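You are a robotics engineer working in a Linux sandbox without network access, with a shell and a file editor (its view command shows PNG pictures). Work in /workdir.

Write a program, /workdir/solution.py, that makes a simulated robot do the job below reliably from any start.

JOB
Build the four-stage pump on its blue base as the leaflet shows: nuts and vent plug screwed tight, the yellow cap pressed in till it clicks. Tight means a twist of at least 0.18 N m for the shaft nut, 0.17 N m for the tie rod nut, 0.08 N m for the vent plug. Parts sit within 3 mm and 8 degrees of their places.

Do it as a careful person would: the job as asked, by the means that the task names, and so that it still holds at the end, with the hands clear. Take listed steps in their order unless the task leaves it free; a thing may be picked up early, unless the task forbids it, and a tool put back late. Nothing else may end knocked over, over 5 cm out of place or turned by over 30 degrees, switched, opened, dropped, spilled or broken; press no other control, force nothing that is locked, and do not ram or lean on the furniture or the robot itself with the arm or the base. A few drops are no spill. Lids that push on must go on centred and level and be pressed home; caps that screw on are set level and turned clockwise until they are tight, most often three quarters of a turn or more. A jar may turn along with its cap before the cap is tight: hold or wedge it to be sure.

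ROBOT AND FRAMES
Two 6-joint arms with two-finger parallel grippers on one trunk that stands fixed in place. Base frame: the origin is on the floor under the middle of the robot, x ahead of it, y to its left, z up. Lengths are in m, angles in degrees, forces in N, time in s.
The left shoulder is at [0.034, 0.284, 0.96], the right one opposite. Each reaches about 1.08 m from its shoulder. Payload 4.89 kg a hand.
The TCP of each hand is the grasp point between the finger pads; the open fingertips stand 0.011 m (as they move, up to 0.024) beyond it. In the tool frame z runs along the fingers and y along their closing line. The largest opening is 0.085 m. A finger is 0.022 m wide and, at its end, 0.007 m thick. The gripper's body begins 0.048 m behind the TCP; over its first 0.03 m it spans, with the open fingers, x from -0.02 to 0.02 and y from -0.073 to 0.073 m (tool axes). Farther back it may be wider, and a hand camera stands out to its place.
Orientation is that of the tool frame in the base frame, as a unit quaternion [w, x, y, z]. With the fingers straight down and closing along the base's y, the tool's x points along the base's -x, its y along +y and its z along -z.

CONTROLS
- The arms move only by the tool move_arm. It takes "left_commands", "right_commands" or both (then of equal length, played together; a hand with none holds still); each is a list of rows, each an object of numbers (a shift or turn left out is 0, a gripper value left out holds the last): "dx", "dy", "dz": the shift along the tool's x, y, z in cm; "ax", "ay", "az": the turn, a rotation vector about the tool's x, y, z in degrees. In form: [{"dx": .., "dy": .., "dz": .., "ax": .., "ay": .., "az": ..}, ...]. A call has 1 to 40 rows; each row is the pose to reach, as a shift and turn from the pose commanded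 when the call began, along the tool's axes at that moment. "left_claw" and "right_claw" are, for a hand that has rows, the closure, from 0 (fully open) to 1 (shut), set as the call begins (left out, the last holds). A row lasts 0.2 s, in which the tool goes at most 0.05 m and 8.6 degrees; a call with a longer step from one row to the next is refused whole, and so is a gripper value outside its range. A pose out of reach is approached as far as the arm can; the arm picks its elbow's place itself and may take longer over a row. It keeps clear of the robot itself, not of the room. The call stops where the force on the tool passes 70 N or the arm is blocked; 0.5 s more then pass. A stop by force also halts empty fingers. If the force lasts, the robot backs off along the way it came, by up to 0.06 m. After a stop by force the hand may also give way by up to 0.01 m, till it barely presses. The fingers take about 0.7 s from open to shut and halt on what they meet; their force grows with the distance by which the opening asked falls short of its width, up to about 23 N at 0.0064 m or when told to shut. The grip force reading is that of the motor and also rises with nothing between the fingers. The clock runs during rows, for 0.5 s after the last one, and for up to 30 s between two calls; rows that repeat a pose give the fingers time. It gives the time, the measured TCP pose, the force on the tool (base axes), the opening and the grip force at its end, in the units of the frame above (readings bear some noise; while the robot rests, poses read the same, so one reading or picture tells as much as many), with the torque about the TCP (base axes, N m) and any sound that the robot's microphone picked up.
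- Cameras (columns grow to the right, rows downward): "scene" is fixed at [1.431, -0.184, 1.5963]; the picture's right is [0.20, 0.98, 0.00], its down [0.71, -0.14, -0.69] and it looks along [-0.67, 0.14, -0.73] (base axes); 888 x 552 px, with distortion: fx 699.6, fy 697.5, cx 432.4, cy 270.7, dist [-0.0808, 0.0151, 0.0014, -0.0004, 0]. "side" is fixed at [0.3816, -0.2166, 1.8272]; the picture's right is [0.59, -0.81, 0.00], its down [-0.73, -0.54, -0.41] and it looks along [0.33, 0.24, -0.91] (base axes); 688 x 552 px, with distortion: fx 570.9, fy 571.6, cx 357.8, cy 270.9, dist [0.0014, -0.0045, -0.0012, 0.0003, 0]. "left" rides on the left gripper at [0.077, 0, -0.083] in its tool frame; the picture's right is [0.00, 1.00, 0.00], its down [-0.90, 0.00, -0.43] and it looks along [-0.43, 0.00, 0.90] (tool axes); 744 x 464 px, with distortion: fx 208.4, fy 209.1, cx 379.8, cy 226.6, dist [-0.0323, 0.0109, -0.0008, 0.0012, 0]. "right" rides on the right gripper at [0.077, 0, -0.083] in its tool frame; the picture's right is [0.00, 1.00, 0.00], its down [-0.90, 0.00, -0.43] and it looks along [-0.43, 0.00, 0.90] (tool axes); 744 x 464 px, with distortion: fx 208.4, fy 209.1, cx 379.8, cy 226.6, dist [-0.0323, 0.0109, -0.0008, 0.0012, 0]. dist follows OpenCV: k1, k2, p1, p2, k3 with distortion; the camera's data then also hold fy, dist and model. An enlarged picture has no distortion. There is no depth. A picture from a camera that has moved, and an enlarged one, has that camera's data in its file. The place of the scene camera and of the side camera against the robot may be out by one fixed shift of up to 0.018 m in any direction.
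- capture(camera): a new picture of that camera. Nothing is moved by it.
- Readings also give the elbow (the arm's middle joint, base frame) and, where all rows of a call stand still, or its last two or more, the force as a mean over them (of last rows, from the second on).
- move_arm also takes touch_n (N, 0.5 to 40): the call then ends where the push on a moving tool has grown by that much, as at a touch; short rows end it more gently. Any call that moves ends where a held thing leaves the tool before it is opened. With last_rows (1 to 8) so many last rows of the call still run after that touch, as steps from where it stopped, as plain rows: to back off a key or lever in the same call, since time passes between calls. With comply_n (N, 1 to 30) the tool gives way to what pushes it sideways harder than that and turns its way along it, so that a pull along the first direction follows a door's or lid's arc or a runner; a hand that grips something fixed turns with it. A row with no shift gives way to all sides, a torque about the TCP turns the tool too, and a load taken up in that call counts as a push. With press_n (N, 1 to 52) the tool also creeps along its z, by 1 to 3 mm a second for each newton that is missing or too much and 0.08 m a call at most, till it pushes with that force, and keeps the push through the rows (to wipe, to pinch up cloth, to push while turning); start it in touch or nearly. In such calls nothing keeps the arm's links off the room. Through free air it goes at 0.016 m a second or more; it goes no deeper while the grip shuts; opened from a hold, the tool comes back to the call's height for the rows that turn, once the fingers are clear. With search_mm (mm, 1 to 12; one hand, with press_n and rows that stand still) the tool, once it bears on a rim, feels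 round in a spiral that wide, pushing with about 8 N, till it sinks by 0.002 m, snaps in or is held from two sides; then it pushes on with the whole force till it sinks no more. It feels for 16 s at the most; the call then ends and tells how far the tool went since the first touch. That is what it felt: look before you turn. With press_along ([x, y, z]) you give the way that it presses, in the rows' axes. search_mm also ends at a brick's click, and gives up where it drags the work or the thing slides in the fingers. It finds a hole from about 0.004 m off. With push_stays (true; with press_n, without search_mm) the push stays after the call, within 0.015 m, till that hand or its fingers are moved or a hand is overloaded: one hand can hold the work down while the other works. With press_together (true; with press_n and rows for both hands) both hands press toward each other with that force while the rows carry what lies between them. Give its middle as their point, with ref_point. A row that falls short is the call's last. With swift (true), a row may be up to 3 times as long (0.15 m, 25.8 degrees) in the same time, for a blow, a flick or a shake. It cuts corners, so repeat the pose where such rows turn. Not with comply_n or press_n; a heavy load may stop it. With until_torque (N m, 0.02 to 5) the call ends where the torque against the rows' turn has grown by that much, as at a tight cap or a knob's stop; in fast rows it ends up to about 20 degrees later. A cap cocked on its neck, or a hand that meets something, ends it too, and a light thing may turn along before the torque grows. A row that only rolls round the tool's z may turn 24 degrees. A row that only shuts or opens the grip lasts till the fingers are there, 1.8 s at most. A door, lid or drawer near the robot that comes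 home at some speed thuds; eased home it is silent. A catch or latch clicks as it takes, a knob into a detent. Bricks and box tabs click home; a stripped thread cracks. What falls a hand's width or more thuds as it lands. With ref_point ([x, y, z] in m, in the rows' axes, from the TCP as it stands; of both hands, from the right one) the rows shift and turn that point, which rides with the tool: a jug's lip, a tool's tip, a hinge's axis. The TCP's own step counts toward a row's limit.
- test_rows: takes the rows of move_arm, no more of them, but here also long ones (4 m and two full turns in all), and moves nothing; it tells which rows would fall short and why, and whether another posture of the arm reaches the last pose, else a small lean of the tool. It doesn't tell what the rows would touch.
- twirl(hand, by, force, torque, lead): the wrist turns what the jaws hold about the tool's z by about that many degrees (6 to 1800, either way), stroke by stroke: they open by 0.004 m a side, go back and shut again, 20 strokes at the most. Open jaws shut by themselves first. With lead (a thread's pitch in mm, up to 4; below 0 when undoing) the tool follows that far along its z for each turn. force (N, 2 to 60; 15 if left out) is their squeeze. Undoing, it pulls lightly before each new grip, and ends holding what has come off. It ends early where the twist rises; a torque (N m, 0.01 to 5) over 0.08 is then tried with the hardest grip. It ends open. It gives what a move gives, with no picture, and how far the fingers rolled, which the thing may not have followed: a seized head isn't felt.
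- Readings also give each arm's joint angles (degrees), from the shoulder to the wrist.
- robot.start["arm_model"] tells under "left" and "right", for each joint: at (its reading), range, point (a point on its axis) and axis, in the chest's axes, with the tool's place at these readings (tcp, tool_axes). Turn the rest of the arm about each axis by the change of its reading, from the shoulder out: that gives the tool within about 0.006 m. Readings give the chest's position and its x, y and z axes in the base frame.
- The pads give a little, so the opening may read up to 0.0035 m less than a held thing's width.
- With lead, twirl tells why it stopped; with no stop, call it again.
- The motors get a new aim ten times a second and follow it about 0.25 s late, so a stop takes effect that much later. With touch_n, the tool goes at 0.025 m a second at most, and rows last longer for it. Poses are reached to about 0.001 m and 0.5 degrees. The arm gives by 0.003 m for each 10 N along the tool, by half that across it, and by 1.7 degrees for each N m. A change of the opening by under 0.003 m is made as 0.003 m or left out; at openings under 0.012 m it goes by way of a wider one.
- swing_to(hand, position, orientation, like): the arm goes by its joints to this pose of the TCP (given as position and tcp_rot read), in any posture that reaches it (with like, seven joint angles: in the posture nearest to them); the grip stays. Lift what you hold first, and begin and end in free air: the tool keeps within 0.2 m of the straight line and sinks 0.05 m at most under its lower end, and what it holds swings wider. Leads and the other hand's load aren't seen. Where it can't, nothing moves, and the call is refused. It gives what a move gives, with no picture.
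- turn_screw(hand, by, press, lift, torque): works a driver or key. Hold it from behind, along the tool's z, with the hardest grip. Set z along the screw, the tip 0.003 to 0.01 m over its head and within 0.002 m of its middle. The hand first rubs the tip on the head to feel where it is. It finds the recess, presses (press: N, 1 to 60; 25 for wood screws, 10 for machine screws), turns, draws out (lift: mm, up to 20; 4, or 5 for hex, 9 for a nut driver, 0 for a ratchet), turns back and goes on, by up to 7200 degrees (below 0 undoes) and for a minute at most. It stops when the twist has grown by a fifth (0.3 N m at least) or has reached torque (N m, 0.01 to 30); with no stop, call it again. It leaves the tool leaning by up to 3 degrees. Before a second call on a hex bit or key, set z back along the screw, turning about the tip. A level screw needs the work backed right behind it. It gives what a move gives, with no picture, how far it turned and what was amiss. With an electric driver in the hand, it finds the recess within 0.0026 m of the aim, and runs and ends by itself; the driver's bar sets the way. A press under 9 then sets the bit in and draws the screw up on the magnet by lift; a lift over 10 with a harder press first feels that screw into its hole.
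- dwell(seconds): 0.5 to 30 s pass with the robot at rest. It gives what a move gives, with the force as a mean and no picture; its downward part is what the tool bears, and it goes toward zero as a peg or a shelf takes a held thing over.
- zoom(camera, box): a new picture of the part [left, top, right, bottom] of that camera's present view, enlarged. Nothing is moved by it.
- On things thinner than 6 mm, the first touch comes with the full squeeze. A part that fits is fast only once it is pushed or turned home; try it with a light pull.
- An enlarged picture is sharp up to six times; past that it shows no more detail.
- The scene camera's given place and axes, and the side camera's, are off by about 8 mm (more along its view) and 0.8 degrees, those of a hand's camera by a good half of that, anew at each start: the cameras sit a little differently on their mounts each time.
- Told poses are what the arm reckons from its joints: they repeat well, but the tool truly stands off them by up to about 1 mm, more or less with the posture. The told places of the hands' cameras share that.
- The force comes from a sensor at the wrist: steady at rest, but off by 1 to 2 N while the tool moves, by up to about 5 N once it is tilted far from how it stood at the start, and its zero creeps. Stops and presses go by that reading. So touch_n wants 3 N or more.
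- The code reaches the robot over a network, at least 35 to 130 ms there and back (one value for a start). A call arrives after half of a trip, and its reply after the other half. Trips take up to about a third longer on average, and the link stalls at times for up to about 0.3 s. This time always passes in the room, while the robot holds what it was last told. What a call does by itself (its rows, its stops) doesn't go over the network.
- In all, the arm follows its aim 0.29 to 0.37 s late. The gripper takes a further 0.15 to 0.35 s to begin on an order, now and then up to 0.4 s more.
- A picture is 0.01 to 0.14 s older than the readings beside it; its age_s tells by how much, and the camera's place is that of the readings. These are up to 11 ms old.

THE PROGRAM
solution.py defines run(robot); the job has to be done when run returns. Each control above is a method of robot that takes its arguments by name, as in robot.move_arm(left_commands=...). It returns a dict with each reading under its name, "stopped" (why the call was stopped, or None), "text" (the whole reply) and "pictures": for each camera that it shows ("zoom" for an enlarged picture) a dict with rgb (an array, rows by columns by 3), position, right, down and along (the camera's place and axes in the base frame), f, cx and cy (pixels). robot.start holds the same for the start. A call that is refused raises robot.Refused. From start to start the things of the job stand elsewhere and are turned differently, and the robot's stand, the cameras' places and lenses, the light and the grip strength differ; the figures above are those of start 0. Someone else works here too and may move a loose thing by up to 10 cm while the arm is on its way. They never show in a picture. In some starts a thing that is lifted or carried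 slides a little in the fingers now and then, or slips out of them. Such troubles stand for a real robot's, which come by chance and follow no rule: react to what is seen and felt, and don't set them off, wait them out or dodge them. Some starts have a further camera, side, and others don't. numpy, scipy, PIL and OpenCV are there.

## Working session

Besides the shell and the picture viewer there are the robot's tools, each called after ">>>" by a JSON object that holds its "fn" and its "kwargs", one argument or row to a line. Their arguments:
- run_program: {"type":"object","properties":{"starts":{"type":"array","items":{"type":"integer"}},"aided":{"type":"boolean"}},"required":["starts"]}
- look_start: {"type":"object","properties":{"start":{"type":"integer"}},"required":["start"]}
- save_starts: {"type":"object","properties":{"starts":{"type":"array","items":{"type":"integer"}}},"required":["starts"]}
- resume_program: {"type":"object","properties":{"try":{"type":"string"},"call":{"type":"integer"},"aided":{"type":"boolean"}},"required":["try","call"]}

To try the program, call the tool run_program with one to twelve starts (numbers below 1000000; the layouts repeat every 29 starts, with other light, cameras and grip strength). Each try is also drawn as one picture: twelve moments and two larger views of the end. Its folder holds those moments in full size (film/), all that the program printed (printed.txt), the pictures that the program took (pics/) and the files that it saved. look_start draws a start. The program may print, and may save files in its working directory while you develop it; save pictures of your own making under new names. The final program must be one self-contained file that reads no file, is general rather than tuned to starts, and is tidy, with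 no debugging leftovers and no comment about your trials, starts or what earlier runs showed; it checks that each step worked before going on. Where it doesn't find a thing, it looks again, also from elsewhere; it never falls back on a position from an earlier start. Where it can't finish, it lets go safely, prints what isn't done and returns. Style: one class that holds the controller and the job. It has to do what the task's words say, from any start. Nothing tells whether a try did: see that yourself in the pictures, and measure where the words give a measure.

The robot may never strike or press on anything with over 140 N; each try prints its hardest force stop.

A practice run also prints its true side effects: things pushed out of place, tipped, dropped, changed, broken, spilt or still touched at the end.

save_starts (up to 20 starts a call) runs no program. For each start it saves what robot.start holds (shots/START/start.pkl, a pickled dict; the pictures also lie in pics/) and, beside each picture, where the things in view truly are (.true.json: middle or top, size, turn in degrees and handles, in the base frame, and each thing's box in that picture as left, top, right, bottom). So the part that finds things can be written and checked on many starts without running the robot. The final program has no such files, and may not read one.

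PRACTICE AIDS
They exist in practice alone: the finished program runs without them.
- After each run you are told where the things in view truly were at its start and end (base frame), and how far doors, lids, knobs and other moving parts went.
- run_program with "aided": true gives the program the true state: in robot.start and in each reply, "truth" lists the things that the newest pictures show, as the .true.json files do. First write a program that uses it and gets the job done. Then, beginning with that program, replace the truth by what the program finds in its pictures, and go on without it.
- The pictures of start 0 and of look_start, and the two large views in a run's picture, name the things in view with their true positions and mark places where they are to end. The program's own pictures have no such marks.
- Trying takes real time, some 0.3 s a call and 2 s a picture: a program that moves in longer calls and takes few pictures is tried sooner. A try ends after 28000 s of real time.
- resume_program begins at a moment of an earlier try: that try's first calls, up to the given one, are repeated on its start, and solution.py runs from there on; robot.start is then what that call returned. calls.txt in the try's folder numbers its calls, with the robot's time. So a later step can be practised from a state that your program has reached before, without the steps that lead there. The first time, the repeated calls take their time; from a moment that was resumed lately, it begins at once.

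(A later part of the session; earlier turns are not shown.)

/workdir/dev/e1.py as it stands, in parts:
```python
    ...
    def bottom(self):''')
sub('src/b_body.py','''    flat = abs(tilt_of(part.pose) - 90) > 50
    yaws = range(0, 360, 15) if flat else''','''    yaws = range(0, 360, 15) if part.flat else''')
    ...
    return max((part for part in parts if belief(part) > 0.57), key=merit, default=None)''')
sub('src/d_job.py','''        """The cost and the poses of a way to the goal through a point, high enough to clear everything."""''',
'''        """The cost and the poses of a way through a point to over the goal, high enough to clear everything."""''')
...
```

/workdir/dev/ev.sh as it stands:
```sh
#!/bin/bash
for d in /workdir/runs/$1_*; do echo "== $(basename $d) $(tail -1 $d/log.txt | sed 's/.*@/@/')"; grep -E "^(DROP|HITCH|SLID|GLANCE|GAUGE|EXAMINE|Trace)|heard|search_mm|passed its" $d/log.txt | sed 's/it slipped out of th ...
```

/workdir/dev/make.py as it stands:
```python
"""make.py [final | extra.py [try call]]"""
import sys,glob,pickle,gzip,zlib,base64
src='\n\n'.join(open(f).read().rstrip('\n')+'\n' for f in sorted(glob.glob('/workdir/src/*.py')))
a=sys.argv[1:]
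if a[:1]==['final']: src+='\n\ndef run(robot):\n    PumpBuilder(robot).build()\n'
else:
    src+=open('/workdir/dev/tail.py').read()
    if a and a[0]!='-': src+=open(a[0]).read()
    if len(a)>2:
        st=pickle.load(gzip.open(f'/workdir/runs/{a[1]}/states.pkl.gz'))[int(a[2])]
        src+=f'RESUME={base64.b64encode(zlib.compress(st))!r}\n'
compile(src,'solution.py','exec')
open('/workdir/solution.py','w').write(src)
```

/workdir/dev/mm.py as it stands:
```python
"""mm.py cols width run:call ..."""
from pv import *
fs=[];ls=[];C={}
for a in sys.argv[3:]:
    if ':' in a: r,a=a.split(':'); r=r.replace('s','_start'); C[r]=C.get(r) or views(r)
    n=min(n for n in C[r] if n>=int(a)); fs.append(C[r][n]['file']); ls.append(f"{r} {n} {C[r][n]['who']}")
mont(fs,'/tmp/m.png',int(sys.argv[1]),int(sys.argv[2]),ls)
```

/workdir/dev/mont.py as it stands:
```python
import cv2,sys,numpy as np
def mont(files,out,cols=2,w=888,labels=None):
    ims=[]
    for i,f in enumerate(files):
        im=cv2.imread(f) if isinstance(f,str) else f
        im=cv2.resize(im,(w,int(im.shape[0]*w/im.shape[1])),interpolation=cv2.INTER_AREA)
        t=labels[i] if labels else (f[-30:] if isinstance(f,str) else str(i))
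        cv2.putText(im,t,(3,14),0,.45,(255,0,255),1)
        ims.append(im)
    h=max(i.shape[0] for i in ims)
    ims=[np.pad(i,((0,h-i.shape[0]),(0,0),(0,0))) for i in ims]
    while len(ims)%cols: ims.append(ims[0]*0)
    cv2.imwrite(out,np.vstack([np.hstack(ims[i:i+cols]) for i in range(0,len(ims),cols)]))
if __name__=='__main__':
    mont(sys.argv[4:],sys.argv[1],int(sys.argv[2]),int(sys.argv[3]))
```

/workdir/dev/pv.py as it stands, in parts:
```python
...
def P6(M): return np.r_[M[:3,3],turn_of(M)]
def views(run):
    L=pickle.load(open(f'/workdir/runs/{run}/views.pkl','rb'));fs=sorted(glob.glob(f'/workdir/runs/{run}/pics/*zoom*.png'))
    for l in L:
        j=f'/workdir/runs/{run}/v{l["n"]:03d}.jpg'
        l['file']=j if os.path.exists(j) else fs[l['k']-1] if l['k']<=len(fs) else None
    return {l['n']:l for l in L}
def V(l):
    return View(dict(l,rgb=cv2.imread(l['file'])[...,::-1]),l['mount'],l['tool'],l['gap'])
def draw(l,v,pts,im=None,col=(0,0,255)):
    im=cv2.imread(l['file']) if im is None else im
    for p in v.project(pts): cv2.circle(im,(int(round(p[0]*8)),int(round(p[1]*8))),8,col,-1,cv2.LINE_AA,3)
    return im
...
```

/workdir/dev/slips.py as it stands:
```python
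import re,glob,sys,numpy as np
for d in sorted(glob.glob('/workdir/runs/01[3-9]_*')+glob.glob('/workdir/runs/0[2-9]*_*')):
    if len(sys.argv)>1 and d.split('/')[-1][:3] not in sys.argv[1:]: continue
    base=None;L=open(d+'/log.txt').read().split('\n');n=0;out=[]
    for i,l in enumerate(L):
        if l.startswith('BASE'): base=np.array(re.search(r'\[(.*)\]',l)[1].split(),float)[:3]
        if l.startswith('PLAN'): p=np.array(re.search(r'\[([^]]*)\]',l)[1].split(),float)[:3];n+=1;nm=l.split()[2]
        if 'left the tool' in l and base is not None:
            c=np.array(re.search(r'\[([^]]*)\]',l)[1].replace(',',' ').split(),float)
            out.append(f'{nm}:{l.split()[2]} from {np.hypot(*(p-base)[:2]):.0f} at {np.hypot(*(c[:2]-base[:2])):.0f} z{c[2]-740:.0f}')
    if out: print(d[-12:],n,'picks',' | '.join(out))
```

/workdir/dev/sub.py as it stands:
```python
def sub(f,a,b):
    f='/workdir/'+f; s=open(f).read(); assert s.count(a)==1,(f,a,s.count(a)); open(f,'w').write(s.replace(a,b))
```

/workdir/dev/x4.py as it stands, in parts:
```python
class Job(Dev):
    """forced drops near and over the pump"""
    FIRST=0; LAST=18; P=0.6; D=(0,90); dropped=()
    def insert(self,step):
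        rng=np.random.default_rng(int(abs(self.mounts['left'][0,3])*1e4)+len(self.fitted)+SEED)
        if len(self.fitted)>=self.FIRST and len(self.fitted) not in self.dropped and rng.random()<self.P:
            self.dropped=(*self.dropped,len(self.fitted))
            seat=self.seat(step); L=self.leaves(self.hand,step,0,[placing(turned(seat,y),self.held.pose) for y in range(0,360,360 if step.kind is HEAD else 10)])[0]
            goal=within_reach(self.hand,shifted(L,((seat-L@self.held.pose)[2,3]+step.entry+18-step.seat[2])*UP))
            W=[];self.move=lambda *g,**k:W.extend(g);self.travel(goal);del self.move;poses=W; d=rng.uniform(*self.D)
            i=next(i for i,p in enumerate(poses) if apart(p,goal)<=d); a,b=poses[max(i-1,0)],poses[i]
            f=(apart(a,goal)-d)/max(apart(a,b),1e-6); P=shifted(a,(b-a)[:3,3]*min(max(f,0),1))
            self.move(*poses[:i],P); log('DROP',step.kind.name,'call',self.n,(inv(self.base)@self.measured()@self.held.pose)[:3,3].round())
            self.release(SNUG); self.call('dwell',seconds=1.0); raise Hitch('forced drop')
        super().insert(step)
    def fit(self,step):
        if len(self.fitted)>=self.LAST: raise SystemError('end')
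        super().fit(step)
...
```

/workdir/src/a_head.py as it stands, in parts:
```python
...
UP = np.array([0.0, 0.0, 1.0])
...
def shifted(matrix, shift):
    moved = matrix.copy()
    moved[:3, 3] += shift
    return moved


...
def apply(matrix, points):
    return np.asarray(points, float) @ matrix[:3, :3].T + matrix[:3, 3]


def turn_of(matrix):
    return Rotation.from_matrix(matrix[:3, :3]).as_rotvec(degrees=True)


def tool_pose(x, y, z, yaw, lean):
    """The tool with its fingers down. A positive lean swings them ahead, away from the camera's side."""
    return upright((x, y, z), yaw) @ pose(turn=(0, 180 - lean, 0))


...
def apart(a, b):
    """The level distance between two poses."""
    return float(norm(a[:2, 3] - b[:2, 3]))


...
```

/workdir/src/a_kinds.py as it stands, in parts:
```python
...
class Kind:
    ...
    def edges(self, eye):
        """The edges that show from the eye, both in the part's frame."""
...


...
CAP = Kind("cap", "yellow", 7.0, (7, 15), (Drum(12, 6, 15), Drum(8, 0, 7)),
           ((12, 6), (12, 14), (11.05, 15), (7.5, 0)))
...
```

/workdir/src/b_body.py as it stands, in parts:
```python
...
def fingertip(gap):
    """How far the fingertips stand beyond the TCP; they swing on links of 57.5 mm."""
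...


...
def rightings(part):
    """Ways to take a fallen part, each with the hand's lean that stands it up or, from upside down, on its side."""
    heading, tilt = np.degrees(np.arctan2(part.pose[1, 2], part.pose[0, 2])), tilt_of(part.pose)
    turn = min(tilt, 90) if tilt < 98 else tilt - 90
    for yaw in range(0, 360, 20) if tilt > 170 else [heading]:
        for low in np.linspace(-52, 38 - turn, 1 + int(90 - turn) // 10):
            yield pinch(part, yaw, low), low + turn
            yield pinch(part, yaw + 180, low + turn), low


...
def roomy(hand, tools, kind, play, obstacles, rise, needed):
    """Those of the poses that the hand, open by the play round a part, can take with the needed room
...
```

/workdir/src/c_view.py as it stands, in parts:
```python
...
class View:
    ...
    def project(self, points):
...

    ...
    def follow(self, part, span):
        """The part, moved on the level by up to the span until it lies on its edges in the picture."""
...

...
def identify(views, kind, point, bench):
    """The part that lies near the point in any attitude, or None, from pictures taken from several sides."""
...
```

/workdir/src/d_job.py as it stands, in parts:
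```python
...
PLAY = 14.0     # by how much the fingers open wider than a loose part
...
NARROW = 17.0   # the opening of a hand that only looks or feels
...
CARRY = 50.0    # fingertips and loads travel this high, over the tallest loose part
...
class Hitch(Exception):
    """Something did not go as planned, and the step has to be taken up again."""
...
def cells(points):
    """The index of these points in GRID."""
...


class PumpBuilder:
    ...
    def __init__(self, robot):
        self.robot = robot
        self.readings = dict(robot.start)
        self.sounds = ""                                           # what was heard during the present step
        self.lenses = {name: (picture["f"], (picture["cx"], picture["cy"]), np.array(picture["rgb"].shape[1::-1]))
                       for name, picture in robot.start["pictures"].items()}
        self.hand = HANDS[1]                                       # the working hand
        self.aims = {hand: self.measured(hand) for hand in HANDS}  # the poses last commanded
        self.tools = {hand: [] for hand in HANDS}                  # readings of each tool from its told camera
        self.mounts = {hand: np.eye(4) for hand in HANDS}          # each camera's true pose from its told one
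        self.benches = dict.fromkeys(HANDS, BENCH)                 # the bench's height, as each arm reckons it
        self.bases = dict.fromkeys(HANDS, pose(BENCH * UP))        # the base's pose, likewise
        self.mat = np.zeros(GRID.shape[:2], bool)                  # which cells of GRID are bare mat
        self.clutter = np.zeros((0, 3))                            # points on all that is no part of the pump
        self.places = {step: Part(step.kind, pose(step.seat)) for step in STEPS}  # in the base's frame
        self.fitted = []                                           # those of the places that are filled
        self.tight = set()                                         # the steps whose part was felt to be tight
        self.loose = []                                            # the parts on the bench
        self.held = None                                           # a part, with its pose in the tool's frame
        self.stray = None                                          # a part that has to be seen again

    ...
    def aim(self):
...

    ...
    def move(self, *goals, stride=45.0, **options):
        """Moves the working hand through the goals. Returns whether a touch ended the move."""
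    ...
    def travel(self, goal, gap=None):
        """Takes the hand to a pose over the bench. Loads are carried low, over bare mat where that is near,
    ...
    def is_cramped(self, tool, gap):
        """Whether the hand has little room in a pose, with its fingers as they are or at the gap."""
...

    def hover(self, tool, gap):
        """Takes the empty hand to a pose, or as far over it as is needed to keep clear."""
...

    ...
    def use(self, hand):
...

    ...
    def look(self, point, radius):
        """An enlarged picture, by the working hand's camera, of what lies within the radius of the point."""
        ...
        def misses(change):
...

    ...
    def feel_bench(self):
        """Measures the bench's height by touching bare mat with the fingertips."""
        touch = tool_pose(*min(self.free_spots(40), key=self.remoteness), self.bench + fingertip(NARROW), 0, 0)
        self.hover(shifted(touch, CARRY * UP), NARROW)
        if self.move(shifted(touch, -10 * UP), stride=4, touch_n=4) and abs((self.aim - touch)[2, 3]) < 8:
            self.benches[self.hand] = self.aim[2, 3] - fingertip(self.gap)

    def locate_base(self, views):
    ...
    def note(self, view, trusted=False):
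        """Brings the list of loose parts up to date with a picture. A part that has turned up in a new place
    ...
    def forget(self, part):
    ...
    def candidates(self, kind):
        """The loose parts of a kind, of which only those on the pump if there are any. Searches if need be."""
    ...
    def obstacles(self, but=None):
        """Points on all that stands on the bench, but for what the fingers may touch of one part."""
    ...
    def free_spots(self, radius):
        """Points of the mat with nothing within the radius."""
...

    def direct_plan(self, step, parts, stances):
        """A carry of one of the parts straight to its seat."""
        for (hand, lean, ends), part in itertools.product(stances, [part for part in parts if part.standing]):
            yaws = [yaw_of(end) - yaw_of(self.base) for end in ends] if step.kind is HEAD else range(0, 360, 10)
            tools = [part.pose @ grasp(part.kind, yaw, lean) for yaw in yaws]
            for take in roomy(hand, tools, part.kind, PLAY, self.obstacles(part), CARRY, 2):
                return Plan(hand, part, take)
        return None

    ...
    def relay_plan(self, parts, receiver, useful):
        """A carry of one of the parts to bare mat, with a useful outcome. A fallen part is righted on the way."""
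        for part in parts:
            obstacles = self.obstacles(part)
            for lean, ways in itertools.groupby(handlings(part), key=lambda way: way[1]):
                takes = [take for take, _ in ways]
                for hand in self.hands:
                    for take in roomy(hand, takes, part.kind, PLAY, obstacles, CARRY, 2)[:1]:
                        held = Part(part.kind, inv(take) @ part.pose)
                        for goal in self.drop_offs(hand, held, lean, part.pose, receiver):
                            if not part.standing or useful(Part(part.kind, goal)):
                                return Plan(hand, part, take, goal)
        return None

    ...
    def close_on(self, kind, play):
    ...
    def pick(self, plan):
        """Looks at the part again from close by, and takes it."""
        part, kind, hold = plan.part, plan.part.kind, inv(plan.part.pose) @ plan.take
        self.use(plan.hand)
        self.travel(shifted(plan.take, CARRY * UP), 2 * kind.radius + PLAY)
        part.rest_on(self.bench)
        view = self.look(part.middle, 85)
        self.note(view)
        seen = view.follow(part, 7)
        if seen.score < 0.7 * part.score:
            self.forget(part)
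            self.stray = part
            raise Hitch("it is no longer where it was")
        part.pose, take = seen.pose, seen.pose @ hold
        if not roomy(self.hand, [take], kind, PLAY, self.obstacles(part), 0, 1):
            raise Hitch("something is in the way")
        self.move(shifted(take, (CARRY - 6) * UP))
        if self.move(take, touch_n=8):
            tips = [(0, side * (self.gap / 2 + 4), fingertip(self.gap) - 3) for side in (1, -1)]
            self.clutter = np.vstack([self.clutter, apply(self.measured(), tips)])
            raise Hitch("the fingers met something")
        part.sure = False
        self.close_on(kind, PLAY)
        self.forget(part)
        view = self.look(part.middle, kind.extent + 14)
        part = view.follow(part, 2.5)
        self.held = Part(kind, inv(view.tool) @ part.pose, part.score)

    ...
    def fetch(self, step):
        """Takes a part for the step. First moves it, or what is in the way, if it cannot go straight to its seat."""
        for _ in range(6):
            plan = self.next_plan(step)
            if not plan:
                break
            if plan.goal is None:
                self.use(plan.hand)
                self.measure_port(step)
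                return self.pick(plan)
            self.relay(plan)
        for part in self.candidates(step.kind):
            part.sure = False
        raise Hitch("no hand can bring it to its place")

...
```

View /tmp/m.png

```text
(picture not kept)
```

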